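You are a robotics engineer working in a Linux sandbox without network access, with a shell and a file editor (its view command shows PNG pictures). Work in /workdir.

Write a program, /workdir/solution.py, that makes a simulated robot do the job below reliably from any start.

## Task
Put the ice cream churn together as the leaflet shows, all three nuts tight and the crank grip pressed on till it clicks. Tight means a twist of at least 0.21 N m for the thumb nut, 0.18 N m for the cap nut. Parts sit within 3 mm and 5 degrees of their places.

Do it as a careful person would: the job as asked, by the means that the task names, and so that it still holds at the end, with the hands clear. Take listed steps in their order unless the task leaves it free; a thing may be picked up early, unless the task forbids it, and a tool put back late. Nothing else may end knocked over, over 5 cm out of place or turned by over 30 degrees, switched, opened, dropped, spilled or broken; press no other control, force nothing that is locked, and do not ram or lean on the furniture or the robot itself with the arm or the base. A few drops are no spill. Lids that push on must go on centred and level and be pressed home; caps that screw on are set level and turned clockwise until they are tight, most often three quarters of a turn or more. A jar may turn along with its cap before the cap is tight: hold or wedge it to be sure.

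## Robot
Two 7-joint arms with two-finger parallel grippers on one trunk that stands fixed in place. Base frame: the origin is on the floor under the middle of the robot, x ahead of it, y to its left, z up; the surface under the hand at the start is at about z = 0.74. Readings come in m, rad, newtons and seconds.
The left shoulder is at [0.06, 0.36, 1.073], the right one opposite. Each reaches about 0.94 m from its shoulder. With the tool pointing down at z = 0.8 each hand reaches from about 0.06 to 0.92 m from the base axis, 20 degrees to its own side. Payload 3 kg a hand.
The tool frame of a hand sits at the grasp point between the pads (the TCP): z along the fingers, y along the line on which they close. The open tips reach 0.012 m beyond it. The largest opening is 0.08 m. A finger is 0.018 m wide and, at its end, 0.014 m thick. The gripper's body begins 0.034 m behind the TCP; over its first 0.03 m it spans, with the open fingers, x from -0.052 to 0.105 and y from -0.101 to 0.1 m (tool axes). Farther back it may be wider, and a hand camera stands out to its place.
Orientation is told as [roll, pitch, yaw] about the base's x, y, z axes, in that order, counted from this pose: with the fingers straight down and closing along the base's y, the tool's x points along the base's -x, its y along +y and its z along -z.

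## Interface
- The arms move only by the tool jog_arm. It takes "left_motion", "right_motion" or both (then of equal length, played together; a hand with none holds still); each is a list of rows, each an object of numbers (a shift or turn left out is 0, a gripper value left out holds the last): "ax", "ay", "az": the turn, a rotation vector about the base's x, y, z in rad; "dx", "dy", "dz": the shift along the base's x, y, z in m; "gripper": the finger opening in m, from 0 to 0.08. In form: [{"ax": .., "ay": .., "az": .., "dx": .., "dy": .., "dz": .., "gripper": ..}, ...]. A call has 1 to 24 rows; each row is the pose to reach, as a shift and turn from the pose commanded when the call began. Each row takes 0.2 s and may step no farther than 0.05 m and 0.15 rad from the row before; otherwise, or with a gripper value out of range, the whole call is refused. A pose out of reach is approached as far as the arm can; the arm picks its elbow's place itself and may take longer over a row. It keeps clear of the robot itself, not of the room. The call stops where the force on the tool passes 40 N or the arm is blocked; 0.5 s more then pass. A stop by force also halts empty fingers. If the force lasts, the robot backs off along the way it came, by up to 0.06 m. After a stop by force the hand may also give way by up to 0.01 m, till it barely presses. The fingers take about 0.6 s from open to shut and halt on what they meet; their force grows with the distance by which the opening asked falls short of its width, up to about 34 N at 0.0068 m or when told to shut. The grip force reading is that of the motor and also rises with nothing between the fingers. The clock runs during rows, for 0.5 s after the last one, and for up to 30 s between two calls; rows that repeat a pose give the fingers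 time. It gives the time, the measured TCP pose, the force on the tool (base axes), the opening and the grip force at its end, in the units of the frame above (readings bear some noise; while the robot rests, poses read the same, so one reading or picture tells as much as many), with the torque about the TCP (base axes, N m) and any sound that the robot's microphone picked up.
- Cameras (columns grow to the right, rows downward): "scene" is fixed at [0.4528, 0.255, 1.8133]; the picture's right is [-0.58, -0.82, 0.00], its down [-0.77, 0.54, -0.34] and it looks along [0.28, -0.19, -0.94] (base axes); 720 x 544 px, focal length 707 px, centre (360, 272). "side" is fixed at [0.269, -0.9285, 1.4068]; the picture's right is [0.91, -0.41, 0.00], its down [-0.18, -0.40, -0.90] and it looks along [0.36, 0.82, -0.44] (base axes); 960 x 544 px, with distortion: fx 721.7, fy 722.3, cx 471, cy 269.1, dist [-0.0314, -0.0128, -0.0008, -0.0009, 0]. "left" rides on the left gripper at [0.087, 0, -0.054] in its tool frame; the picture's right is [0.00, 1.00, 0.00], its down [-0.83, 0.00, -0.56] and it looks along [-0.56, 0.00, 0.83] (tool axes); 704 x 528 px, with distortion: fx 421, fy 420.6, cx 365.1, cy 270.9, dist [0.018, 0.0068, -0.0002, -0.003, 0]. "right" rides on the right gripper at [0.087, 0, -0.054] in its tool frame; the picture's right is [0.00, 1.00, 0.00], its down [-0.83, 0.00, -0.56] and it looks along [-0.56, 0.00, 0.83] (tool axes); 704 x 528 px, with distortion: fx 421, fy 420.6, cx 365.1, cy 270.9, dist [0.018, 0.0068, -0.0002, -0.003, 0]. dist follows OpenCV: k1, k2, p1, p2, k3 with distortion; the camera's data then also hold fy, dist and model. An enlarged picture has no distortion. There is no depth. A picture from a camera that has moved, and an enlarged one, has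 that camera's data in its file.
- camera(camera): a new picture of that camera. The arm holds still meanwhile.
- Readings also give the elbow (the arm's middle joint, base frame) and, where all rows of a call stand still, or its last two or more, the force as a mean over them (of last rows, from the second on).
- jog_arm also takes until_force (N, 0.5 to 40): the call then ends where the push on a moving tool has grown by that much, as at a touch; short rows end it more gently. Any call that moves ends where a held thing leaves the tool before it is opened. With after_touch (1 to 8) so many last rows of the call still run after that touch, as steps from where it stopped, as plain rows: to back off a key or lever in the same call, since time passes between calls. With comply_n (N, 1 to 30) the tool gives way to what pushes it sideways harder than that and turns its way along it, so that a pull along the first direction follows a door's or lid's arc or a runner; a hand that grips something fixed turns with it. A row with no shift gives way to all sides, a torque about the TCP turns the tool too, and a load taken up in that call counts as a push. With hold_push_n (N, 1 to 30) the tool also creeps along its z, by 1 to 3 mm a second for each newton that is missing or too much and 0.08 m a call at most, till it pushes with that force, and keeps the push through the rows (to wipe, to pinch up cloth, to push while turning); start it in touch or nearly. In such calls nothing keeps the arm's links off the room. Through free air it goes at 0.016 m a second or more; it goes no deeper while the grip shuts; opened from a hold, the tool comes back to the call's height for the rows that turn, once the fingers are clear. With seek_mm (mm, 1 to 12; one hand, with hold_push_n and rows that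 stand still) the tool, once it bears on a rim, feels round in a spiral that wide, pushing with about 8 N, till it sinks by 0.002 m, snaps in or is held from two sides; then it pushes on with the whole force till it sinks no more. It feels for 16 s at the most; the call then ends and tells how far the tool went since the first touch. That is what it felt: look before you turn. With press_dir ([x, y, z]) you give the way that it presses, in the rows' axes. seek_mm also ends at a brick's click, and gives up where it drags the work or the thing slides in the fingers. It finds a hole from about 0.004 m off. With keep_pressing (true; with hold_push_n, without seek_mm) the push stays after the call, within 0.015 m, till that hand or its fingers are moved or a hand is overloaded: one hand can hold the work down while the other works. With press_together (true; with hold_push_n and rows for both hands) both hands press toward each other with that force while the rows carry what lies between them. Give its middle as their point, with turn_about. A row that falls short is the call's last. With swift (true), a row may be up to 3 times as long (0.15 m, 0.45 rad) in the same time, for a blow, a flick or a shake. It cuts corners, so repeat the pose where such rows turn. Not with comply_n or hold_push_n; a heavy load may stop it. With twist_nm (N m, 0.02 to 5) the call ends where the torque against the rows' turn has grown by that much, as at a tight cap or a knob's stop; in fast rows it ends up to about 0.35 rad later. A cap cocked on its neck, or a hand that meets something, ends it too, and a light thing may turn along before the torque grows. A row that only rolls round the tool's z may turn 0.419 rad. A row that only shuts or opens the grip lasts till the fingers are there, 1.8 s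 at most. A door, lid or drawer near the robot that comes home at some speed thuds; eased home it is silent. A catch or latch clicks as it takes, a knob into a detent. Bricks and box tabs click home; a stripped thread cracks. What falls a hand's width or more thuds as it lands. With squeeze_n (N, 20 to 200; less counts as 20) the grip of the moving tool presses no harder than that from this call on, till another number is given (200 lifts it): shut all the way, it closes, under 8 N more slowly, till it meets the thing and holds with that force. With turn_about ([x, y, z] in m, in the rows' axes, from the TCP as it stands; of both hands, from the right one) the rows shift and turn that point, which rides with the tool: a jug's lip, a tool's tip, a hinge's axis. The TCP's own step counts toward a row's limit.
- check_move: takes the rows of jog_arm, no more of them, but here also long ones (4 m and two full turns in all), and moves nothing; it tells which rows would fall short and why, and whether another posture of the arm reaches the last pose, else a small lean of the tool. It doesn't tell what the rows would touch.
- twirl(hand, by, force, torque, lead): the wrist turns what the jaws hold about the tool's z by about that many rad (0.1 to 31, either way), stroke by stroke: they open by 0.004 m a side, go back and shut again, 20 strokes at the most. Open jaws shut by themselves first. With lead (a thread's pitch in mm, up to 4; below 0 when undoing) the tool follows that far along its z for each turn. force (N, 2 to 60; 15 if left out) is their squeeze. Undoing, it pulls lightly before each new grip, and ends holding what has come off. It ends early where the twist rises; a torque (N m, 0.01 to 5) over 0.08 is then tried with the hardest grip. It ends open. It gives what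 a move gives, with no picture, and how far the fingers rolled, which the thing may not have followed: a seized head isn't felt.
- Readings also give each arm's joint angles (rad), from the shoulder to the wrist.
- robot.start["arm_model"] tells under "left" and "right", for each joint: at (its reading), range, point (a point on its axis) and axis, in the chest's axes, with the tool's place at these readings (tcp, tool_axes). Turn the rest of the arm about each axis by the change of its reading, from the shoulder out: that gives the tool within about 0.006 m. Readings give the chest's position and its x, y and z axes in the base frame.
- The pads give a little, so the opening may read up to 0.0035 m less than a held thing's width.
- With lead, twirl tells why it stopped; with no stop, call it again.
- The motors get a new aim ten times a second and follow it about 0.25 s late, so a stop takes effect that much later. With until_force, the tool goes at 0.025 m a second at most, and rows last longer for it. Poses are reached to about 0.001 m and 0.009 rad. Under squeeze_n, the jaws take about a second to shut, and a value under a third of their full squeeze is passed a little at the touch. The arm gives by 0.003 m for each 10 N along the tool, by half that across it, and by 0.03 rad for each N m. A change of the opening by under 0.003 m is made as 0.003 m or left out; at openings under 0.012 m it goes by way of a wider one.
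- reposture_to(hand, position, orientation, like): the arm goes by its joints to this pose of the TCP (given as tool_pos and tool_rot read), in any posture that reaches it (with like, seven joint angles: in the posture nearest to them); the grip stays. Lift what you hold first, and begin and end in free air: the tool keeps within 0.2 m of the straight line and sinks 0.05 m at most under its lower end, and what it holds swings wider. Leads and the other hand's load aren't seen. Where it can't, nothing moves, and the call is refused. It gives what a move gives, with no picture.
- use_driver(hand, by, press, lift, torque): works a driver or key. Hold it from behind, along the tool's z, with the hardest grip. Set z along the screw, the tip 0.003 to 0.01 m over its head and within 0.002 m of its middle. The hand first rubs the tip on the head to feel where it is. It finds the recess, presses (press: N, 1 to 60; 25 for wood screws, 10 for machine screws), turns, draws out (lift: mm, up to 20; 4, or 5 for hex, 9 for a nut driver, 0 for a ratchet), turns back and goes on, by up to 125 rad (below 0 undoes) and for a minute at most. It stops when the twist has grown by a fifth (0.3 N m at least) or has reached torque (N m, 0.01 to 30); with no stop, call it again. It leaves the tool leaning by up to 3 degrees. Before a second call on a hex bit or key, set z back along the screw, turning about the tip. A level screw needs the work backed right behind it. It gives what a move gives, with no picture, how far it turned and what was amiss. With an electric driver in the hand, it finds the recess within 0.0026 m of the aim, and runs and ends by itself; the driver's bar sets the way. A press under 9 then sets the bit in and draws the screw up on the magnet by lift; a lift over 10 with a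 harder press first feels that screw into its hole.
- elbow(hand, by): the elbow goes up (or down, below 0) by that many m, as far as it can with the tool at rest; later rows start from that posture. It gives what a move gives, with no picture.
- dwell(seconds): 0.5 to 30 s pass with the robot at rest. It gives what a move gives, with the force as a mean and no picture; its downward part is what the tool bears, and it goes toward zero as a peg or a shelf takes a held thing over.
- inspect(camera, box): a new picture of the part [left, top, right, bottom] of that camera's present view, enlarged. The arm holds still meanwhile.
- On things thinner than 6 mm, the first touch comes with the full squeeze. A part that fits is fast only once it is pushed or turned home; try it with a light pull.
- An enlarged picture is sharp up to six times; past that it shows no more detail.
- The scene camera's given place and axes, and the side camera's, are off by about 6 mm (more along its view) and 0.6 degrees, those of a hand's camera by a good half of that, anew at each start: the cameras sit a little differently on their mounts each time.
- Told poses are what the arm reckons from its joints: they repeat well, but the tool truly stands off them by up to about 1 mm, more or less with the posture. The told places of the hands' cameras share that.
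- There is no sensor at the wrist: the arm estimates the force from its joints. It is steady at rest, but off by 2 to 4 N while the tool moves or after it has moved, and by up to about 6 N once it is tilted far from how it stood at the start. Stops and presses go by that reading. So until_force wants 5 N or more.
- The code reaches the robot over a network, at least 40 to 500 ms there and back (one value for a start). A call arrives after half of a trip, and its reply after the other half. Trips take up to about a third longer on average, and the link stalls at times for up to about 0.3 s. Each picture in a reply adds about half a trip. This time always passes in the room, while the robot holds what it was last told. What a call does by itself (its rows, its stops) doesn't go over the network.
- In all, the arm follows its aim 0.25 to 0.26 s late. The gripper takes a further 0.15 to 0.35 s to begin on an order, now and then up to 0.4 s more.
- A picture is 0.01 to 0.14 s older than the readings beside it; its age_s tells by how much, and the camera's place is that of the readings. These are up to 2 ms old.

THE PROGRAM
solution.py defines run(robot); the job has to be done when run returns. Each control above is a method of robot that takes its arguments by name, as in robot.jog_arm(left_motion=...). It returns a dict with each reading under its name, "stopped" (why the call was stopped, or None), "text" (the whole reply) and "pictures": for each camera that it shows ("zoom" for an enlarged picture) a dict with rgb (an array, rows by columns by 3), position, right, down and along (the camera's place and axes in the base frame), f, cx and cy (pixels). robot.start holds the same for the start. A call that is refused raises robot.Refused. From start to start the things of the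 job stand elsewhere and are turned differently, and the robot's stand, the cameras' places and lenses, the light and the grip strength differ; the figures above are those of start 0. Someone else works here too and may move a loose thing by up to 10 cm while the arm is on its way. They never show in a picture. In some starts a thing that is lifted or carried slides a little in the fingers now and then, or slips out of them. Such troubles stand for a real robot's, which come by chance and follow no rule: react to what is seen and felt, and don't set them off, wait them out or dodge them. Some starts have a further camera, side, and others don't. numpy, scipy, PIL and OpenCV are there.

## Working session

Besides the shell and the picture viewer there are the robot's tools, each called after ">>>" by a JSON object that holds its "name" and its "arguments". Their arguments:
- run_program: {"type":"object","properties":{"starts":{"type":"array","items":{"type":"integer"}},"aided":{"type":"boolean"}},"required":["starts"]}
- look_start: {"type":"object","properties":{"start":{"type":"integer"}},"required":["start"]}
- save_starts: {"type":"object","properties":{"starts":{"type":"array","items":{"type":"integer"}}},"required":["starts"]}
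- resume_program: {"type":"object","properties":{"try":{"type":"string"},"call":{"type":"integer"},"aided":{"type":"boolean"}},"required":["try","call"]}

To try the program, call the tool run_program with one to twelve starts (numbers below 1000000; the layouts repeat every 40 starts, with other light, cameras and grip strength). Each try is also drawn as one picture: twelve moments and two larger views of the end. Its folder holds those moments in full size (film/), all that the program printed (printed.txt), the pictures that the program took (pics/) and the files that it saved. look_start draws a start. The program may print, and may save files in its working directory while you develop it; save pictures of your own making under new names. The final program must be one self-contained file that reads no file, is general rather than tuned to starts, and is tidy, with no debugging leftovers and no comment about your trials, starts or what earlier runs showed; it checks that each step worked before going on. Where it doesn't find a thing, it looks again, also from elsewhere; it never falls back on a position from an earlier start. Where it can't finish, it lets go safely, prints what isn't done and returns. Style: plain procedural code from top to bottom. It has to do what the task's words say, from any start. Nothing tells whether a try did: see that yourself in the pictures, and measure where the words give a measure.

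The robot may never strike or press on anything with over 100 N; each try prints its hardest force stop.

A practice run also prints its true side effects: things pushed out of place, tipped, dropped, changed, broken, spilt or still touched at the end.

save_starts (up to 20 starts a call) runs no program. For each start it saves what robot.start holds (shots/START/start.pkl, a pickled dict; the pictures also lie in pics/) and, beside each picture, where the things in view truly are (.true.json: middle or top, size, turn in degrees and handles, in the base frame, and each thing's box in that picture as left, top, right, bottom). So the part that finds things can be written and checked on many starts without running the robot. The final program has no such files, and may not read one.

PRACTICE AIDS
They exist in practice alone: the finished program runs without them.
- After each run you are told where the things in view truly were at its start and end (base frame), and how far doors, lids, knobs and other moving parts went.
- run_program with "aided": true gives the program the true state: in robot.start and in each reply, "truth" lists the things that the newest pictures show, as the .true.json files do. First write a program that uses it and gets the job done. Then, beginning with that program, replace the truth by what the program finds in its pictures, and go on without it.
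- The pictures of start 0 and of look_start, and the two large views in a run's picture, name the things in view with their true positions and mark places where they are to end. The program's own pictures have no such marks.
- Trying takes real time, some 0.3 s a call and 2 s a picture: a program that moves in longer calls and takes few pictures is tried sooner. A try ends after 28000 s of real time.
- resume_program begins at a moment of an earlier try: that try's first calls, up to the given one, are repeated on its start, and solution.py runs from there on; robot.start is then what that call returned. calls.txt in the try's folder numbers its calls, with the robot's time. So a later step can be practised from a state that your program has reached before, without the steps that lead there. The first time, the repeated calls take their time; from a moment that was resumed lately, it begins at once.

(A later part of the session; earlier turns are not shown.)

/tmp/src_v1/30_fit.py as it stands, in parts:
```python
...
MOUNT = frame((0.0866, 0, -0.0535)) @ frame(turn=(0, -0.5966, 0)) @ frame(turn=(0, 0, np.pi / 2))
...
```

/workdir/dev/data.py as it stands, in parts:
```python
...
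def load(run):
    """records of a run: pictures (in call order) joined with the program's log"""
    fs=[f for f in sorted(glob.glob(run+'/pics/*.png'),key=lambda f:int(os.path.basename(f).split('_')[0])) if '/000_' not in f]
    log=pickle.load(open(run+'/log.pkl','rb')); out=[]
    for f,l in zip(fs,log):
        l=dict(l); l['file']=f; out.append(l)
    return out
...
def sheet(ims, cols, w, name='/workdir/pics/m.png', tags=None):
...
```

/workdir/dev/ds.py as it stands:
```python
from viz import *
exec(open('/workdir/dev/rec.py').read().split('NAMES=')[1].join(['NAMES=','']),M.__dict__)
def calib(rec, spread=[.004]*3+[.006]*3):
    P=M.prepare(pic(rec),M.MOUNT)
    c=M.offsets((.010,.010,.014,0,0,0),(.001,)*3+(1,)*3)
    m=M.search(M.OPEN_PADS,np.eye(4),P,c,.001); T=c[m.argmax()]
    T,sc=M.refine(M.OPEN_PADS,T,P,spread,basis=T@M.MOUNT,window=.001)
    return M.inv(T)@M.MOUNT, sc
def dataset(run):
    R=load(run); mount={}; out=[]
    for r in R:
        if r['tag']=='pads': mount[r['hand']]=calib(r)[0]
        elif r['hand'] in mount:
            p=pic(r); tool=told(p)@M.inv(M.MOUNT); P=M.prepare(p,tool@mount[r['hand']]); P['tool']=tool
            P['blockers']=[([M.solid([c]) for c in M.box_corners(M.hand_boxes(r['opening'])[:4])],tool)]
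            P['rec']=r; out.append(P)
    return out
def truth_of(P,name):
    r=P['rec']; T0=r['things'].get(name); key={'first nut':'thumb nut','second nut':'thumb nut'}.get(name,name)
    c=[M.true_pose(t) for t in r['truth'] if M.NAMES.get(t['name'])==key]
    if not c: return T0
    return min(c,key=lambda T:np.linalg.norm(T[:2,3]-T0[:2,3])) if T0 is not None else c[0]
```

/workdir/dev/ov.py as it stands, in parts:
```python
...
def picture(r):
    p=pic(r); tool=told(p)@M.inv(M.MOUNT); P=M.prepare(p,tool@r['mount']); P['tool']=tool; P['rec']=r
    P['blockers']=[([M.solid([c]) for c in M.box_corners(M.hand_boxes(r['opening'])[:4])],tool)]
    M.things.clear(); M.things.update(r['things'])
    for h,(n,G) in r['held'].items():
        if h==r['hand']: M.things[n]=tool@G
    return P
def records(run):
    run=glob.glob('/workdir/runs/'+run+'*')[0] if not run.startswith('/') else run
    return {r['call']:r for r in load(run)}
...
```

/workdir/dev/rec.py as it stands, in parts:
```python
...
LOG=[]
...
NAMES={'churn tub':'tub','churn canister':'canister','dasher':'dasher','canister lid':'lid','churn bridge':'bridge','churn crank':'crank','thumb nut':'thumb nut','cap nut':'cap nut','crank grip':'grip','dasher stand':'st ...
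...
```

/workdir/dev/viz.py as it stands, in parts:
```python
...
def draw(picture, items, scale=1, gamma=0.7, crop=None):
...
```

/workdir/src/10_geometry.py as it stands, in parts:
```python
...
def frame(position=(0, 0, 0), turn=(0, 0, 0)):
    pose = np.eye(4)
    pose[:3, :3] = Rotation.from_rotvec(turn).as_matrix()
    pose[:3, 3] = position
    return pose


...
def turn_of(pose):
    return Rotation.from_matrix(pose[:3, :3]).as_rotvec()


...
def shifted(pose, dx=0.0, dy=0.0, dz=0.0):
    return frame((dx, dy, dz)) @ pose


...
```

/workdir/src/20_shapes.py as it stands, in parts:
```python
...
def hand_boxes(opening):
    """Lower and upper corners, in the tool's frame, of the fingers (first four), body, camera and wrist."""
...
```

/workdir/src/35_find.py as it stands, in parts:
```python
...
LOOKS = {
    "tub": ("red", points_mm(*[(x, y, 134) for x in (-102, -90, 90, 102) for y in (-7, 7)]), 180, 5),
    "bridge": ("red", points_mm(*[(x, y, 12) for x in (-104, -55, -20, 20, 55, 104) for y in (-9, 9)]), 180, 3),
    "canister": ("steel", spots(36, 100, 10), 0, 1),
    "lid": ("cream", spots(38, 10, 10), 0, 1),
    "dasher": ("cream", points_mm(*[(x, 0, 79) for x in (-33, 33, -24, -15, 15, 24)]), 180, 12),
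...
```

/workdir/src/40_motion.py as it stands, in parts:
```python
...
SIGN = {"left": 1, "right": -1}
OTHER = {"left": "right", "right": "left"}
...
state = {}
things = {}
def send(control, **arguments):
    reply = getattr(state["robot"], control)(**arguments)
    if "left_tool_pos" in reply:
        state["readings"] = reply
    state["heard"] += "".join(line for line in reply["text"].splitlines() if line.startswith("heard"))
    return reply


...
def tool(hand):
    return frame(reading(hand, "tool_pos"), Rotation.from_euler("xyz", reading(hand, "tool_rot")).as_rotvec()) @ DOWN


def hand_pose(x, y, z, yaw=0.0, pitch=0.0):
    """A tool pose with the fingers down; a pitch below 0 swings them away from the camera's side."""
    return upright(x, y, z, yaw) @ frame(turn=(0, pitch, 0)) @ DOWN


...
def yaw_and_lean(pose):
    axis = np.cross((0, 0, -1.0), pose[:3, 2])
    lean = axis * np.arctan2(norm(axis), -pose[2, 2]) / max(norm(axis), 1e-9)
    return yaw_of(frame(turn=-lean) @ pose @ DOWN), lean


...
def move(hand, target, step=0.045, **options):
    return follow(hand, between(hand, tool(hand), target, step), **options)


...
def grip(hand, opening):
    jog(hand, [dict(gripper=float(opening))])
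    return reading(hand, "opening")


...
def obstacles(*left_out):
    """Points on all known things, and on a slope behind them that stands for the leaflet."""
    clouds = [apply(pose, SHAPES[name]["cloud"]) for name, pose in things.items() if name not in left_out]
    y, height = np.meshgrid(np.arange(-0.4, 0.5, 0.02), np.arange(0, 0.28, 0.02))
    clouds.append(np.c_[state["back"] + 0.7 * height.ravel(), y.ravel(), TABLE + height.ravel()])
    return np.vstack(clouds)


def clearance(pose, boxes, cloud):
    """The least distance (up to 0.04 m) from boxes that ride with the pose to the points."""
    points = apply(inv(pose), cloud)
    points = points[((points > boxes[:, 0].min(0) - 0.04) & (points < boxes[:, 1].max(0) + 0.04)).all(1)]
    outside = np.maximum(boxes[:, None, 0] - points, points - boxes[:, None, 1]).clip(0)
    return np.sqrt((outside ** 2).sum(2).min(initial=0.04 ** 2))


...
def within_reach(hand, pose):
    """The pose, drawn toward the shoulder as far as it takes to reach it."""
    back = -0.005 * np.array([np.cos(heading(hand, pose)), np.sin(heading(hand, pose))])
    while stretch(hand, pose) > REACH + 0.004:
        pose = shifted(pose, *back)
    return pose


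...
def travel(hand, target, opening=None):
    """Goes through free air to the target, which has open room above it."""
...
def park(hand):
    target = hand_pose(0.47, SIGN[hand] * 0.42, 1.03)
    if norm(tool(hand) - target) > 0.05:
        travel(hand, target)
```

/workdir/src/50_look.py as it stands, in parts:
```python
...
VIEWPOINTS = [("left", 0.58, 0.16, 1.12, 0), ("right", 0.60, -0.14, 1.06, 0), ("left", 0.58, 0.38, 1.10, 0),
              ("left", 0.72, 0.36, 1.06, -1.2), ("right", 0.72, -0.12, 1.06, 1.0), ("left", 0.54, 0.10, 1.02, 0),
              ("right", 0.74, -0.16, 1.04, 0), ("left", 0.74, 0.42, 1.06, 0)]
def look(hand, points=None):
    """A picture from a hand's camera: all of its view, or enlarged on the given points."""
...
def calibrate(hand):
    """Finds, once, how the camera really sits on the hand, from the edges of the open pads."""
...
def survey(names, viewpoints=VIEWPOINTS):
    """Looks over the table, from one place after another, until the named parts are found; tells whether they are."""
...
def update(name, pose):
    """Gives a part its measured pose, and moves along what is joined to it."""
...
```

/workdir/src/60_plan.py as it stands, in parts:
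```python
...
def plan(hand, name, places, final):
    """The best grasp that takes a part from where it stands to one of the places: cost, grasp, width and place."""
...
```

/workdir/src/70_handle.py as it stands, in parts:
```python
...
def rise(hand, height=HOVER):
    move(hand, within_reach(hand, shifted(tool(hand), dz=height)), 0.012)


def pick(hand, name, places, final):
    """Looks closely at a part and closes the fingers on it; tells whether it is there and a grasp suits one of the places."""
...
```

View /workdir/pics/m.png

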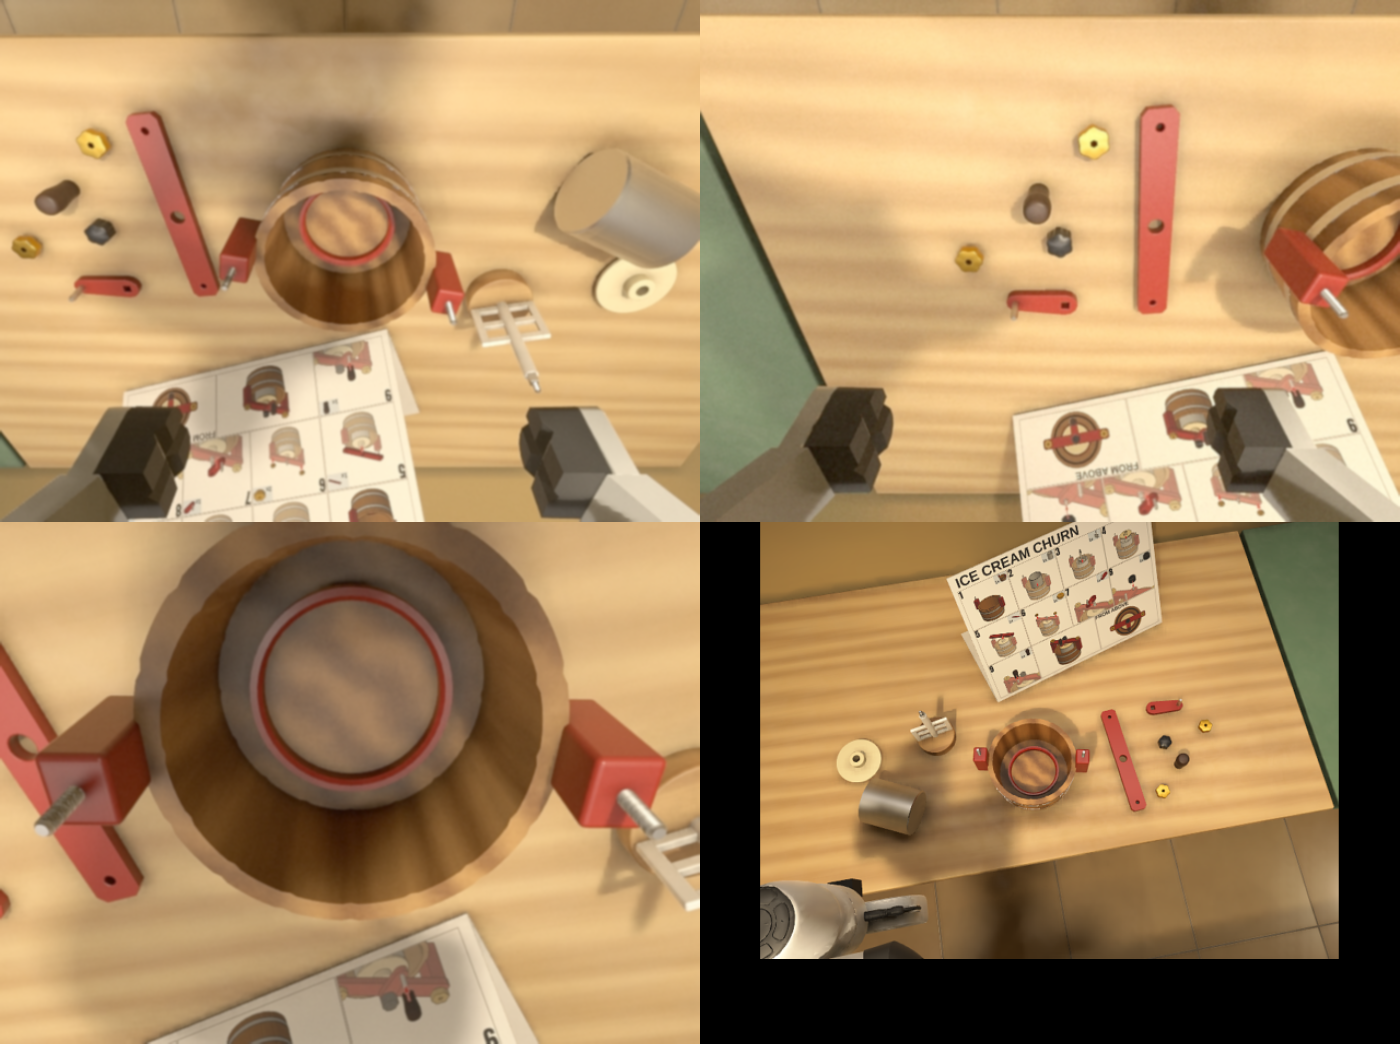

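```bash
cd /workdir && cat > dev/drop.py <<'E'
def _drop(name, rng, tilt):
    for hand in (("left","right") if things[name][1,3]>0 else ("right","left")):
        if plan(hand,name,[things[name]],False) and pick(hand,name,[things[name]],False): break
    else: return False
    rise(hand)
    p=tool(hand); a=rng.uniform(0,6.28)
    T=frame(p[:3,3]+(0,0,rng.uniform(.03,.09)),tilt*np.array([np.cos(a),np.sin(a),0]))@frame(turn=turn_of(p))
    T=within_reach(hand,T)
    move(hand,T); state["held"].pop(hand); things.pop(name)
    grip(hand,.06); send("dwell",seconds=1.5)
    move(hand,within_reach(hand,hand_pose(*tool(hand)[:2,3],max(tool(hand)[2,3],.95),yaw_and_lean(tool(hand))[0])))
    return True
def _init(robot):
    state.update({"robot": robot, "readings": robot.start, "mount": {hand: MOUNT for hand in SIGN}, "back": 0.9,
                  "held": {}, "seated": [], "forked": False, "heard": "",
                  "setbacks": 0, "aim": None, "failed poses": [], "empty spots": []})
    return np.random.default_rng(int(robot.start["pictures"]["left"]["f"]*1000))
def _run(robot):
    rng=_init(robot)
    survey(list(LOOKS)); calibrate("right")
    for name in ["grip","cap nut","crank","second nut","first nut","lid","dasher","canister"]:
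        try: _drop(name,rng,rng.uniform(.1,.55))
        except RuntimeError as e: print("Setback",e); state["held"].clear()
    truth={}
    for hand,x,y,z,yaw in VIEWPOINTS[:3]:
        park(OTHER[hand]); travel(hand,hand_pose(x,y,z,yaw),.08); state['tag']='view'; look(hand)
        for t in LOG[-1]['truth']: truth[(t['name'],round(t['centre'][0],2),round(t['centre'][1],2))]=t
    for t in sorted(truth.values(),key=lambda t:t['centre'][1]):
        n=NAMES.get(t['name'])
        if n and n not in ('tub','stand','bridge'):
            print('REST',n,t['centre'],'yaw',t['yaw'],'tilt',t['tilt'],t['foot_top_z'])
            if t['tilt']>3 and t['centre'][2]>.7:
                c=np.array(t['centre']); hand='left' if c[1]>0 else 'right'; park(OTHER[hand])
                T=within_reach(hand,hand_pose(c[0]-.02,c[1],.93))
                while clearance(T,hand_boxes(.08),obstacles())<.025: T=within_reach(hand,shifted(T,dz=.02))
                travel(hand,T,.08); state['tag']='over '+n; look(hand)
                r=max(t['size'])/2+.01
                state['tag']='zoom '+n; look(hand,c+np.array([(r,r,0),(-r,-r,0),(r,-r,0),(-r,r,0)]))
E
dev/mk dev/drop.py; python3 -c "
import json,glob
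print(json.load(open(glob.glob('shots/0/pics/*scene*.true.json')[0]))['things'][5])"
```

```text
1692 solution.py
{'name': 'churn crank', 'centre': [0.884, -0.165, 0.758], 'size': [0.08, 0.028, 0.037], 'yaw': -85.0, 'tilt': 0, 'foot_top_z': [0.74, 0.777], 'box': [395, 141, 434, 178]}
```

>>> {"name": "run_program", "arguments": {"starts": [0,3,4,8,9,10,12,15,18,19,21,22], "aided": true}}

```text
start 0: the program ran to its end; ended at 240 s after 130 calls; force stops 0; side effects: ch can on the floor; picture: runs/025_start0/film.png
truly, at the start (base frame, m): churn tub middle [0.717, 0.148, 0.821], turned -101.0 degrees; churn canister middle [0.677, 0.35, 0.79], turned -85.0 degrees; dasher middle [0.828, 0.349, 0.82], turned -81.0 degrees; canister lid middle [0.825, 0.476, 0.753], turned -75.0 degrees; churn bridge middle [0.782, -0.034, 0.746], turned 7.0 degrees; churn crank middle [0.884, -0.165, 0.758], turned -85.0 degrees; thumb nut middle [0.63, -0.117, 0.747], turned -95.0 degrees; thumb nut middle [0.626, -0.057, 0.747], turned -111.0 degrees; cap nut middle [0.765, -0.105, 0.75], turned -81.0 degrees; crank grip middle [0.695, -0.093, 0.763], turned -89.0 degrees
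truly, at the end (base frame, m): churn tub middle [0.717, 0.147, 0.821], turned -101.0 degrees; churn canister middle [0.483, -0.32, 0.045], turned 146.0 degrees; dasher middle [0.92, 0.306, 0.747], turned -176.0 degrees; canister lid middle [0.825, 0.483, 0.753], turned -75.0 degrees; churn bridge middle [0.782, -0.034, 0.746], turned 7.0 degrees; churn crank middle [0.896, -0.153, 0.759], turned -81.0 degrees; thumb nut middle [0.572, -0.15, 0.747], turned 5.0 degrees; thumb nut middle [0.647, -0.103, 0.747], turned 155.0 degrees; cap nut middle [0.77, -0.107, 0.75], turned -81.0 degrees; crank grip middle [0.749, -0.088, 0.752], turned -5.0 degrees; dasher stand middle [0.828, 0.349, 0.751], turned -81.0 degrees; churn leaflet middle [1.067, 0.044, 0.873], turned -93.0 degrees; jar lid middle [0.676, -0.705, 0.76], turned -90.0 degrees
tilt 90 [0.737, 0.757]
REST lid [0.825, 0.483, 0.753] yaw -75.0 tilt 0 [0.74, 0.765]
                                                                                                                                                                                                                                                                                                                                                                                                                                                                                                                                                                                                                                                                                                                                                                                                                                                                                                                                                                                                                                                                                                                                                                                                                                                
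END 0 seated

start 3: the program ran to its end; ended at 192 s after 120 calls; force stops 0; side effects: ch can on the floor; picture: runs/025_start3/film.png
truly, at the start (base frame, m): churn tub middle [0.757, 0.17, 0.821], turned -89.0 degrees; churn canister middle [0.615, 0.374, 0.79], turned -83.0 degrees; dasher middle [0.745, 0.352, 0.82], turned -97.0 degrees; canister lid middle [0.77, 0.502, 0.753], turned -125.0 degrees; churn bridge middle [0.753, -0.041, 0.746], turned -6.0 degrees; churn crank middle [0.872, -0.132, 0.758], turned -111.0 degrees; thumb nut middle [0.735, 0.023, 0.747], turned -90.0 degrees; thumb nut middle [0.628, -0.129, 0.747], turned -124.0 degrees; cap nut middle [0.686, -0.127, 0.75], turned -81.0 degrees; crank grip middle [0.689, -0.186, 0.763], turned -76.0 degrees; dasher stand middle [0.745, 0.352, 0.751], turned -97.0 degrees
truly, at the end (base frame, m): churn tub middle [0.757, 0.17, 0.821], turned -89.0 degrees; churn canister middle [0.622, 0.454, 0.05], turned -88.0 degrees; dasher middle [0.679, 0.476, 0.747], turned -178.0 degrees; canister lid middle [0.771, 0.498, 0.753], turned -124.0 degrees; churn bridge middle [0.753, -0.041, 0.746], turned -6.0 degrees; churn crank middle [0.85, -0.12, 0.759], turned -155.0 degrees; thumb nut middle [0.735, 0.023, 0.747], turned -90.0 degrees; thumb nut middle [0.636, -0.098, 0.747], turned 105.0 degrees; cap nut middle [0.687, -0.124, 0.75], turned -81.0 degrees; crank grip middle [0.674, -0.147, 0.752], turned 84.0 degrees; dasher stand middle [0.745, 0.352, 0.751], turned -97.0 degrees; churn leaflet middle [1.006, 0.215, 0.873], turned -95.0 degrees; jar lid middle [0.676, -0.705, 0.76], turned -90.0 degrees
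ilt 90 [0.737, 0.757]
REST lid [0.771, 0.498, 0.753] yaw -124.0 tilt 0 [0.74, 0.765]
                                                                                                                                                                                                                                                                                                                                                                                                                                                                                                                                                                                                                                                                                                                                                                                                                                                                                                                                                                                                                                                                                                                                                                                                                                                
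END 0 seated

start 4: the program ran to its end; ended at 209 s after 129 calls; force stops 0; side effects: ch crank was dropped, not set down; ch dasher was dropped, not set down; ch can was dropped, not set down; picture: runs/025_start4/film.png
truly, at the start (base frame, m): churn tub middle [0.787, 0.162, 0.821], turned -83.0 degrees; churn canister middle [0.597, 0.256, 0.79], turned -87.0 degrees; dasher middle [0.858, 0.353, 0.82], turned -112.0 degrees; canister lid middle [0.626, 0.411, 0.753], turned -120.0 degrees; churn bridge middle [0.841, -0.016, 0.746], turned -11.0 degrees; churn crank middle [0.846, -0.152, 0.758], turned -97.0 degrees; thumb nut middle [0.687, -0.03, 0.747], turned -72.0 degrees; thumb nut middle [0.676, -0.089, 0.747], turned -100.0 degrees; cap nut middle [0.636, 0.01, 0.75], turned -71.0 degrees; crank grip middle [0.772, -0.208, 0.763], turned -81.0 degrees
truly, at the end (base frame, m): 
40.0 y-0.0 t0.0] hand=left cost=-0.32 lean=0.0000 x=0.0000 
  [text] 119 heard: thud
                                                                                                                                                                                                                                                                                                                                                                                                                                                                                                                                                                                                                                                                                                                                                                                                                                                                                                                                                                                                                                                                                                                                                                                                                                                
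END 0 seated

start 8: the program ran to its end; ended at 233 s after 141 calls; force stops 0; side effects: none; picture: runs/025_start8/film.png
truly, at the start (base frame, m): churn tub middle [0.766, 0.131, 0.821], turned -87.0 degrees; churn canister middle [0.655, 0.331, 0.79], turned -100.0 degrees; dasher middle [0.834, 0.325, 0.82], turned -108.0 degrees; canister lid middle [0.761, 0.493, 0.753], turned -124.0 degrees; churn bridge middle [0.676, -0.043, 0.746], turned -3.0 degrees; churn crank middle [0.883, -0.094, 0.758], turned -95.0 degrees; thumb nut middle [0.679, -0.114, 0.747], turned -104.0 degrees; thumb nut middle [0.604, -0.142, 0.747], turned -114.0 degrees; cap nut middle [0.822, -0.081, 0.75], turned -82.0 degrees; crank grip middle [0.662, -0.194, 0.763], turned -64.0 degrees
truly, at the end (base frame, m): churn tub middle [0.766, 0.131, 0.821], turned -87.0 degrees; churn canister middle [0.795, 0.277, 0.795], turned -106.0 degrees; dasher middle [0.83, 0.235, 0.747], turned 70.0 degrees; canister lid middle [0.776, 0.49, 0.753], turned -124.0 degrees; churn bridge middle [0.676, -0.043, 0.746], turned -3.0 degrees; churn crank middle [0.891, -0.102, 0.753], turned -120.0 degrees; thumb nut middle [0.653, -0.097, 0.747], turned 142.0 degrees; thumb nut middle [0.675, -0.169, 0.747], turned -107.0 degrees; cap nut middle [0.747, -0.217, 0.75], turned -83.0 degrees; crank grip middle [0.606, -0.085, 0.752], turned 31.0 degrees; dasher stand middle [0.846, 0.327, 0.751], turned -103.0 degrees; churn leaflet middle [1.094, 0.123, 0.873], turned -96.0 degrees; jar lid middle [0.676, -0.705, 0.76], turned -90.0 degrees
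tilt 76 [0.723, 0.868]
REST lid [0.776, 0.49, 0.753] yaw -124.0 tilt 0 [0.74, 0.765]
                                                                                                                                                                                                                                                                                                                                                                                                                                                                                                                                                                                                                                                                                                                                                                                                                                                                                                                                                                                                                                                                                                                                                                                                                                                
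END 0 seated

start 9: the program ran to its end; ended at 241 s after 149 calls; force stops 0; side effects: ch can was dropped, not set down; ch dasher was dropped, not set down; ch crank was dropped, not set down; picture: runs/025_start9/film.png
truly, at the start (base frame, m): churn tub middle [0.772, 0.148, 0.821], turned -69.0 degrees; churn canister middle [0.611, 0.349, 0.79], turned -81.0 degrees; dasher middle [0.752, 0.365, 0.82], turned -86.0 degrees; canister lid middle [0.671, 0.505, 0.753], turned -70.0 degrees; churn bridge middle [0.758, -0.019, 0.746], turned -2.0 degrees; churn crank middle [0.838, -0.098, 0.758], turned -81.0 degrees; thumb nut middle [0.596, -0.017, 0.747], turned -89.0 degrees; thumb nut middle [0.676, -0.155, 0.747], turned -82.0 degrees; cap nut middle [0.704, -0.078, 0.75], turned -108.0 degrees; crank grip middle [0.724, -0.213, 0.763], turned -86.0 degrees; dasher stand middle [0.752, 0.365, 0.751], turned -86.0 degrees
truly, at the end (base frame, m): churn tub middle [0.772, 0.147, 0.821], turned -69.0 degrees; churn canister middle [0.768, 0.292, 0.785], turned -98.0 degrees; dasher middle [0.821, 0.4, 0.761], turned -72.0 degrees; canister lid middle [0.685, 0.501, 0.753], turned -70.0 degrees; churn bridge middle [0.759, -0.019, 0.746], turned -2.0 degrees; churn crank middle [0.831, -0.107, 0.753], turned -124.0 degrees; thumb nut middle [0.636, -0.041, 0.747], turned -134.0 degrees; thumb nut middle [0.675, -0.156, 0.747], turned -82.0 degrees; cap nut middle [0.682, -0.116, 0.75], turned -45.0 degrees; crank grip middle [0.734, -0.149, 0.752], turned 105.0 degrees; dasher stand middle [0.753, 0.373, 0.751], turned -87.0 degrees; churn leaflet middle [1.022, 0.177, 0.873], turned -88.0 degrees; jar lid middle [0.676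, -0.705, 0.76], turned -90.0 degrees
ilt 104 [0.731, 0.791]
REST lid [0.685, 0.501, 0.753] yaw -70.0 tilt 0 [0.74, 0.765]
                                                                                                                                                                                                                                                                                                                                                                                                                                                                                                                                                                                                                                                                                                                                                                                                                                                                                                                                                                                                                                                                                                                                                                                                                                                
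END 0 seated

start 10: the program ran to its end; ended at 217 s after 130 calls; force stops 0; side effects: ch crank was dropped, not set down; ch can was dropped, not set down; ch dasher was dropped, not set down; picture: runs/025_start10/film.png
truly, at the start (base frame, m): churn tub middle [0.765, 0.136, 0.821], turned -95.0 degrees; churn canister middle [0.667, 0.329, 0.79], turned -60.0 degrees; dasher middle [0.835, 0.324, 0.82], turned -106.0 degrees; canister lid middle [0.623, 0.467, 0.753], turned -80.0 degrees; churn bridge middle [0.702, -0.028, 0.746], turned -7.0 degrees; churn crank middle [0.878, -0.039, 0.758], turned -87.0 degrees; thumb nut middle [0.602, -0.091, 0.747], turned -89.0 degrees; thumb nut middle [0.663, -0.146, 0.747], turned -55.0 degrees; cap nut middle [0.727, -0.101, 0.75], turned -111.0 degrees; crank grip middle [0.827, -0.198, 0.763], turned -84.0 degrees; dasher stand middle [0.835, 0.324, 0.751], turned -106.0 degrees
truly, at the end (base frame, m): 
40.0 y0.0 t0.0] hand=left cost=-0.47 lean=0.0000 x=-0.0378 
  [text] 120 heard: thud
                                                                                                                                                                                                                                                                                                                                                                                                                                                                                                                                                                                                                                                                                                                                                                                                                                                                                                                                                                                                                                                                                                                                                                                                                                                
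END 0 seated

start 12: the program ran to its end; ended at 224 s after 140 calls; force stops 0; side effects: ch nut on the floor; ch dasher was dropped, not set down; ch can was dropped, not set down; ch crank was dropped, not set down; picture: runs/025_start12/film.png
truly, at the start (base frame, m): churn tub middle [0.735, 0.16, 0.821], turned -87.0 degrees; churn canister middle [0.624, 0.347, 0.79], turned -103.0 degrees; dasher middle [0.776, 0.338, 0.82], turned -102.0 degrees; canister lid middle [0.754, 0.47, 0.753], turned -69.0 degrees; churn bridge middle [0.678, -0.051, 0.746], turned -1.0 degrees; churn crank middle [0.799, -0.174, 0.758], turned -93.0 degrees; thumb nut middle [0.607, -0.108, 0.747], turned -92.0 degrees; thumb nut middle [0.636, -0.196, 0.747], turned -74.0 degrees; cap nut middle [0.711, -0.116, 0.75], turned -96.0 degrees; crank grip middle [0.699, -0.185, 0.763], turned -114.0 degrees; dasher stand middle [0.776, 0.338, 0.751], turned -102.0 degrees
truly, at the end (base frame, m): churn tub middle [0.736, 0.16, 0.821], turned -87.0 degrees; churn canister middle [0.625, 0.355, 0.79], turned 180.0 degrees; dasher middle [0.885, 0.371, 0.747], turned -59.0 degrees; canister lid middle [0.768, 0.466, 0.753], turned -70.0 degrees; churn bridge middle [0.678, -0.05, 0.746], turned -2.0 degrees; churn crank middle [0.802, -0.185, 0.753], turned -119.0 degrees; thumb nut middle [-0.127, 0.436, 0.014], turned 137.0 degrees; thumb nut middle [0.699, -0.229, 0.747], turned 159.0 degrees; cap nut middle [0.815, -0.271, 0.754], turned -56.0 degrees; crank grip middle [0.586, 0.03, 0.752], turned 12.0 degrees; dasher stand middle [0.776, 0.338, 0.751], turned -102.0 degrees; churn leaflet middle [1.031, 0.032, 0.873], turned -105.0 degrees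; jar lid middle [0.676, -0.705, 0.76], turned -90.0 degrees
ilt 90 [-0.003, 0.031]
REST lid [0.768, 0.466, 0.753] yaw -70.0 tilt 0 [0.74, 0.765]
                                                                                                                                                                                                                                                                                                                                                                                                                                                                                                                                                                                                                                                                                                                                                                                                                                                                                                                                                                                                                                                                                                                                                                                                                                                
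END 0 seated

start 15: the program crashed; ended at 171 s after 102 calls; force stops 0; side effects: none; picture: runs/025_start15/film.png
truly, at the start (base frame, m): churn tub middle [0.71, 0.166, 0.821], turned -87.0 degrees; churn canister middle [0.675, 0.349, 0.79], turned -83.0 degrees; dasher middle [0.84, 0.364, 0.82], turned -91.0 degrees; canister lid middle [0.668, 0.509, 0.753], turned -56.0 degrees; churn bridge middle [0.678, -0.008, 0.746], turned -10.0 degrees; churn crank middle [0.811, -0.124, 0.758], turned -62.0 degrees; thumb nut middle [0.585, -0.11, 0.747], turned -116.0 degrees; thumb nut middle [0.61, -0.181, 0.747], turned -82.0 degrees; cap nut middle [0.686, -0.119, 0.75], turned -117.0 degrees; crank grip middle [0.699, -0.219, 0.763], turned -81.0 degrees; dasher stand middle [0.84, 0.364, 0.751], turned -91.0 degrees; churn leaflet middle [1.0, 0.029, 0.873], turned -92.0 degrees
truly, at the end (base frame, m): churn tub middle [0.71, 0.166, 0.821], turned -87.0 degrees; churn canister middle [0.593, 0.402, 0.79], turned -83.0 degrees; dasher middle [0.872, 0.278, 0.747], turned -100.0 degrees; canister lid middle [0.668, 0.512, 0.753], turned -56.0 degrees; churn bridge middle [0.678, -0.008, 0.746], turned -10.0 degrees; churn crank middle [0.791, -0.127, 0.759], turned -79.0 degrees; thumb nut middle [0.553, -0.068, 0.747], turned 157.0 degrees; thumb nut middle [0.61, -0.181, 0.747], turned -82.0 degrees; cap nut middle [0.659, -0.189, 0.75], turned 70.0 degrees; crank grip middle [0.619, -0.092, 0.752], turned 35.0 degrees; dasher stand middle [0.84, 0.364, 0.751], turned -91.0 degrees; jar lid middle [0.676, -0.705, 0.76], turned -90.0 degrees
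                                                                                                                                                                                                                                                                                                                                                                                                                                                                                                                                                                                                                                                     
END 0 seated
                                                                                                                                                                                                                                                                                                                                                                                                                                                                                                                                                                                                                                                                                                                                                                                                                                                                                                                                                                                                                                                                                                                                                                                                                                                
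Traceback (most recent call last):
  File "solution.py", line 1653, in run
    try: _run(robot)
         ~~~~^^^^^^^
  File "solution.py", line 1676, in _run
    try: _drop(name,rng,rng.uniform(.1,.55))
         ~~~~~^^^^^^^^^^^^^^^^^^^^^^^^^^^^^^
  File "solution.py", line 1657, in _drop
    if plan(hand,name,[things[name]],False) and pick(hand,name,[things[name]],False): break
                       ~~~~~~^^^^^^
KeyError: 'canister'

start 18: the program ran to its end; ended at 221 s after 132 calls; force stops 0; side effects: ch can was dropped, not set down; ch crank was dropped, not set down; ch dasher was dropped, not set down; picture: runs/025_start18/film.png
truly, at the start (base frame, m): churn tub middle [0.757, 0.139, 0.821], turned -83.0 degrees; churn canister middle [0.609, 0.366, 0.79], turned -78.0 degrees; dasher middle [0.787, 0.352, 0.82], turned -72.0 degrees; canister lid middle [0.707, 0.516, 0.753], turned -116.0 degrees; churn bridge middle [0.697, -0.021, 0.746], turned -6.0 degrees; churn crank middle [0.88, -0.141, 0.758], turned -110.0 degrees; thumb nut middle [0.677, -0.095, 0.747], turned -94.0 degrees; thumb nut middle [0.599, -0.126, 0.747], turned -88.0 degrees; cap nut middle [0.733, -0.12, 0.75], turned -114.0 degrees; crank grip middle [0.784, -0.1, 0.763], turned -87.0 degrees; dasher stand middle [0.787, 0.352, 0.751], turned -72.0 degrees
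truly, at the end (base frame, m): 
40.0 y-0.0 t0.0] hand=left cost=-0.36 lean=0.0000 x=0.0000 
  [text] 122 heard: thud
                                                                                                                                                                                                                                                                                                                                                                                                                                                                                                                                                                                                                                                                                                                                                                                                                                                                                                                                                                                                                                                                                                                                                                                                                                                
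END 0 seated

start 19: the program ran to its end; ended at 198 s after 127 calls; force stops 0; side effects: none; picture: runs/025_start19/film.png
truly, at the start (base frame, m): churn tub middle [0.748, 0.15, 0.821], turned -72.0 degrees; churn canister middle [0.678, 0.351, 0.79], turned -73.0 degrees; dasher middle [0.833, 0.349, 0.82], turned -85.0 degrees; canister lid middle [0.673, 0.509, 0.753], turned -73.0 degrees; churn bridge middle [0.684, -0.027, 0.746], turned -6.0 degrees; churn crank middle [0.864, -0.06, 0.758], turned -112.0 degrees; thumb nut middle [0.612, -0.1, 0.747], turned -84.0 degrees; thumb nut middle [0.635, -0.171, 0.747], turned -80.0 degrees; cap nut middle [0.661, -0.113, 0.75], turned -55.0 degrees; crank grip middle [0.739, -0.206, 0.763], turned -121.0 degrees
truly, at the end (base frame, m): 
40.0 y-0.0 t0.0] hand=left cost=-0.46 lean=0.0000 x=0.0218 
  [text] 117 heard: thud
                                                                                                                                                                                                                                                                                                                                                                                                                                                                                                                                                                                                                                                                                                                                                                                                                                                                                                                                                                                                                                                                                                                                                                                                                                                
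END 0 seated

start 21: the program ran to its end; ended at 205 s after 137 calls; force stops 0; side effects: ch dasher was dropped, not set down; ch can was dropped, not set down; ch crank was dropped, not set down; ch lid was dropped, not set down; picture: runs/025_start21/film.png
truly, at the start (base frame, m): churn tub middle [0.785, 0.145, 0.821], turned -78.0 degrees; churn canister middle [0.606, 0.312, 0.79], turned -82.0 degrees; dasher middle [0.854, 0.357, 0.82], turned -87.0 degrees; canister lid middle [0.707, 0.508, 0.753], turned -80.0 degrees; churn bridge middle [0.749, -0.029, 0.746], turned 10.0 degrees; churn crank middle [0.858, -0.126, 0.758], turned -128.0 degrees; thumb nut middle [0.592, -0.064, 0.747], turned -66.0 degrees; thumb nut middle [0.671, -0.105, 0.747], turned -104.0 degrees; cap nut middle [0.78, -0.13, 0.75], turned -69.0 degrees; crank grip middle [0.691, -0.189, 0.763], turned -74.0 degrees; dasher stand middle [0.854, 0.357, 0.751], turned -87.0 degrees
truly, at the end (base frame, m): churn tub middle [0.785, 0.145, 0.821], turned -78.0 degrees; churn canister middle [0.554, 0.179, 0.785], turned -22.0 degrees; dasher middle [0.893, 0.26, 0.747], turned -132.0 degrees; canister lid middle [0.707, 0.512, 0.753], turned -80.0 degrees; churn bridge middle [0.749, -0.029, 0.746], turned 10.0 degrees; churn crank middle [0.891, -0.152, 0.753], turned -109.0 degrees; thumb nut middle [0.545, -0.016, 0.747], turned 145.0 degrees; thumb nut middle [0.671, -0.105, 0.747], turned -104.0 degrees; cap nut middle [0.689, -0.244, 0.75], turned -64.0 degrees; crank grip middle [0.713, -0.078, 0.752], turned -36.0 degrees; dasher stand middle [0.854, 0.356, 0.751], turned -86.0 degrees; churn leaflet middle [1.052, 0.087, 0.873], turned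 -90.0 degrees; jar lid middle [0.676, -0.705, 0.76], turned -90.0 degrees
tilt 90 [0.736, 0.758]
REST lid [0.707, 0.512, 0.753] yaw -80.0 tilt 0 [0.74, 0.765]
                                                                                                                                                                                                                                                                                                                                                                                                                                                                                                                                                                                                                                                                                                                                                                                                                                                                                                                                                                                                                                                                                                                                                                                                                                                
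END 0 seated

start 22: the program ran to its end; ended at 210 s after 122 calls; force stops 0; side effects: ch dasher was dropped, not set down; ch can was dropped, not set down; ch crank was dropped, not set down; picture: runs/025_start22/film.png
truly, at the start (base frame, m): churn tub middle [0.727, 0.142, 0.821], turned -72.0 degrees; churn canister middle [0.613, 0.352, 0.79], turned -71.0 degrees; dasher middle [0.788, 0.364, 0.82], turned -89.0 degrees; canister lid middle [0.766, 0.472, 0.753], turned -86.0 degrees; churn bridge middle [0.732, -0.025, 0.746], turned -1.0 degrees; churn crank middle [0.913, -0.126, 0.758], turned -122.0 degrees; thumb nut middle [0.652, -0.092, 0.747], turned -116.0 degrees; thumb nut middle [0.603, -0.182, 0.747], turned -117.0 degrees; cap nut middle [0.705, -0.112, 0.75], turned -92.0 degrees; crank grip middle [0.716, -0.216, 0.763], turned -55.0 degrees; dasher stand middle [0.788, 0.364, 0.751], turned -89.0 degrees
truly, at the end (base frame, m): 
740.0 y0.0 t0.0] hand=left cost=-0.46 lean=0.0000 x=0.0218 
  [text] 112 heard: thud
                                                                                                                                                                                                                                                                                                                                                                                                                                                                                                                                                                                                                                                                                                                                                                                                                                                                                                                                                                                                                                                                                                                                                                                                                                                
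END 0 seated
```

```bash
cd /workdir; grep -h REST runs/025_start*/printed.txt | awk '{n=$2; if ($2=="cap"||$2=="thumb") n=$2" "$3; for(i=1;i<=NF;i++) if($i=="tilt") print n, $(i+1)}' | sort | uniq -c | tr '\n' ';'; echo; for s in 4 10 15 18 19 22; do echo == $s; grep -v '^ *$' runs/025_start$s/printed.txt | tail -5 | cut -c1-200; tail -3 runs/025_start$s/calls.txt | cut -c1-200; done; grep -h 'Setback' runs/025_start*/printed.txt | sort | uniq -c
```

```text
      1 canister 0;      1 canister 180;      1 canister 76;      3 canister 90;      5 cap nut 0;      1 cap nut 90;      2 crank 0;      4 crank 90;      1 dasher 104;      5 dasher 90;      6 grip 87;      6 lid 0;      3 thumb nut 0;      8 thumb nut 180;      1 thumb nut 90;
== 4
102 t168 pick dasher 0.0137 [857.9 351.8 744.0 y67.9 t0.0] hand=left cost=0.0237 lean=0.15 x=0.0000 
110 t178 close canister 0.71 [596.9 256.0 740.0 y-0.0 t0.0] off=(-0.3 1.3 -0.0) 
116 t187 pick canister 0.0039 [596.9 256.0 740.0 y-0.0 t0.0] hand=left cost=-0.32 lean=0.0000 x=0.0000 
  [text] 119 heard: thud
END 0 seated
127 206.8 s jog_arm
128 209.2 s jog_arm
129 209.3 s inspect
== 10
106 t176 pick dasher 0.0135 [836.1 323.2 744.0 y73.9 t0.0] hand=left cost=-0.15 lean=0.15 x=0.0000 
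114 t187 close canister 0.93 [667.0 327.9 740.0 y0.0 t0.0] off=(-1.8 -2.1 -0.0) 
117 t194 pick canister 0.0039 [667.0 327.9 740.0 y0.0 t0.0] hand=left cost=-0.47 lean=0.0000 x=-0.0378 
  [text] 120 heard: thud
END 0 seated
128 214.4 s jog_arm
129 216.8 s jog_arm
130 216.9 s inspect
== 15
         ~~~~~^^^^^^^^^^^^^^^^^^^^^^^^^^^^^^
  File "solution.py", line 1657, in _drop
    if plan(hand,name,[things[name]],False) and pick(hand,name,[things[name]],False): break
                       ~~~~~~^^^^^^
KeyError: 'canister'
100 170.1 s jog_arm
101 170.2 s inspect
102 170.5 s inspect
== 18
105 t176 pick dasher 0.0135 [787.4 352.1 744.0 y108.0 t0.0] hand=left cost=-0.33 lean=0.0000 x=0.0000 
113 t187 close canister 0.63 [607.9 367.0 740.0 y-0.0 t0.0] off=(-1.2 1.2 -0.0) 
119 t197 pick canister 0.0040 [607.9 367.0 740.0 y-0.0 t0.0] hand=left cost=-0.36 lean=0.0000 x=0.0000 
  [text] 122 heard: thud
END 0 seated
130 218.2 s jog_arm
131 220.7 s jog_arm
132 220.8 s inspect
== 19
  [text] 104 heard: thud
109 t168 close canister 0.79 [678.4 350.6 740.0 y-0.0 t0.0] off=(1.3 0.8 -0.0) 
114 t176 pick canister 0.0040 [678.4 350.6 740.0 y-0.0 t0.0] hand=left cost=-0.46 lean=0.0000 x=0.0218 
  [text] 117 heard: thud
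END 0 seated
125 195.2 s jog_arm
126 197.6 s jog_arm
127 197.6 s inspect
== 22
95 t165 pick dasher 0.0138 [788.5 364.2 744.0 y90.8 t0.0] hand=left cost=-0.45 lean=0.0000 x=0.0000 
103 t177 close canister 0.69 [613.2 353.0 740.0 y0.0 t0.0] off=(0.8 1.5 -0.0) 
109 t186 pick canister 0.0040 [613.2 353.0 740.0 y0.0 t0.0] hand=left cost=-0.46 lean=0.0000 x=0.0218 
  [text] 112 heard: thud
END 0 seated
120 207.0 s jog_arm
121 209.5 s jog_arm
122 209.6 s inspect
      2 Setback the fingers did not get hold of the cap nut
      2 Setback the fingers did not get hold of the second nut
```

```bash
cd /workdir && python3 - <<'E'
import sys; sys.path.insert(0,'dev')
from ov import *
ims=[];tags=[]
for s in (0,3,8,9,12,21):
    R=records('/workdir/runs/025_start%d'%s)
    for c,r in R.items():
        if (r['tag'] or '').startswith('zoom'):
            ims.append(draw(picture(r),[])); tags.append('%d:%d %s'%(s,c,r['tag'][5:]))
print(len(ims))
sheet(ims,6,300,tags=tags)
E
```

```text
28
```

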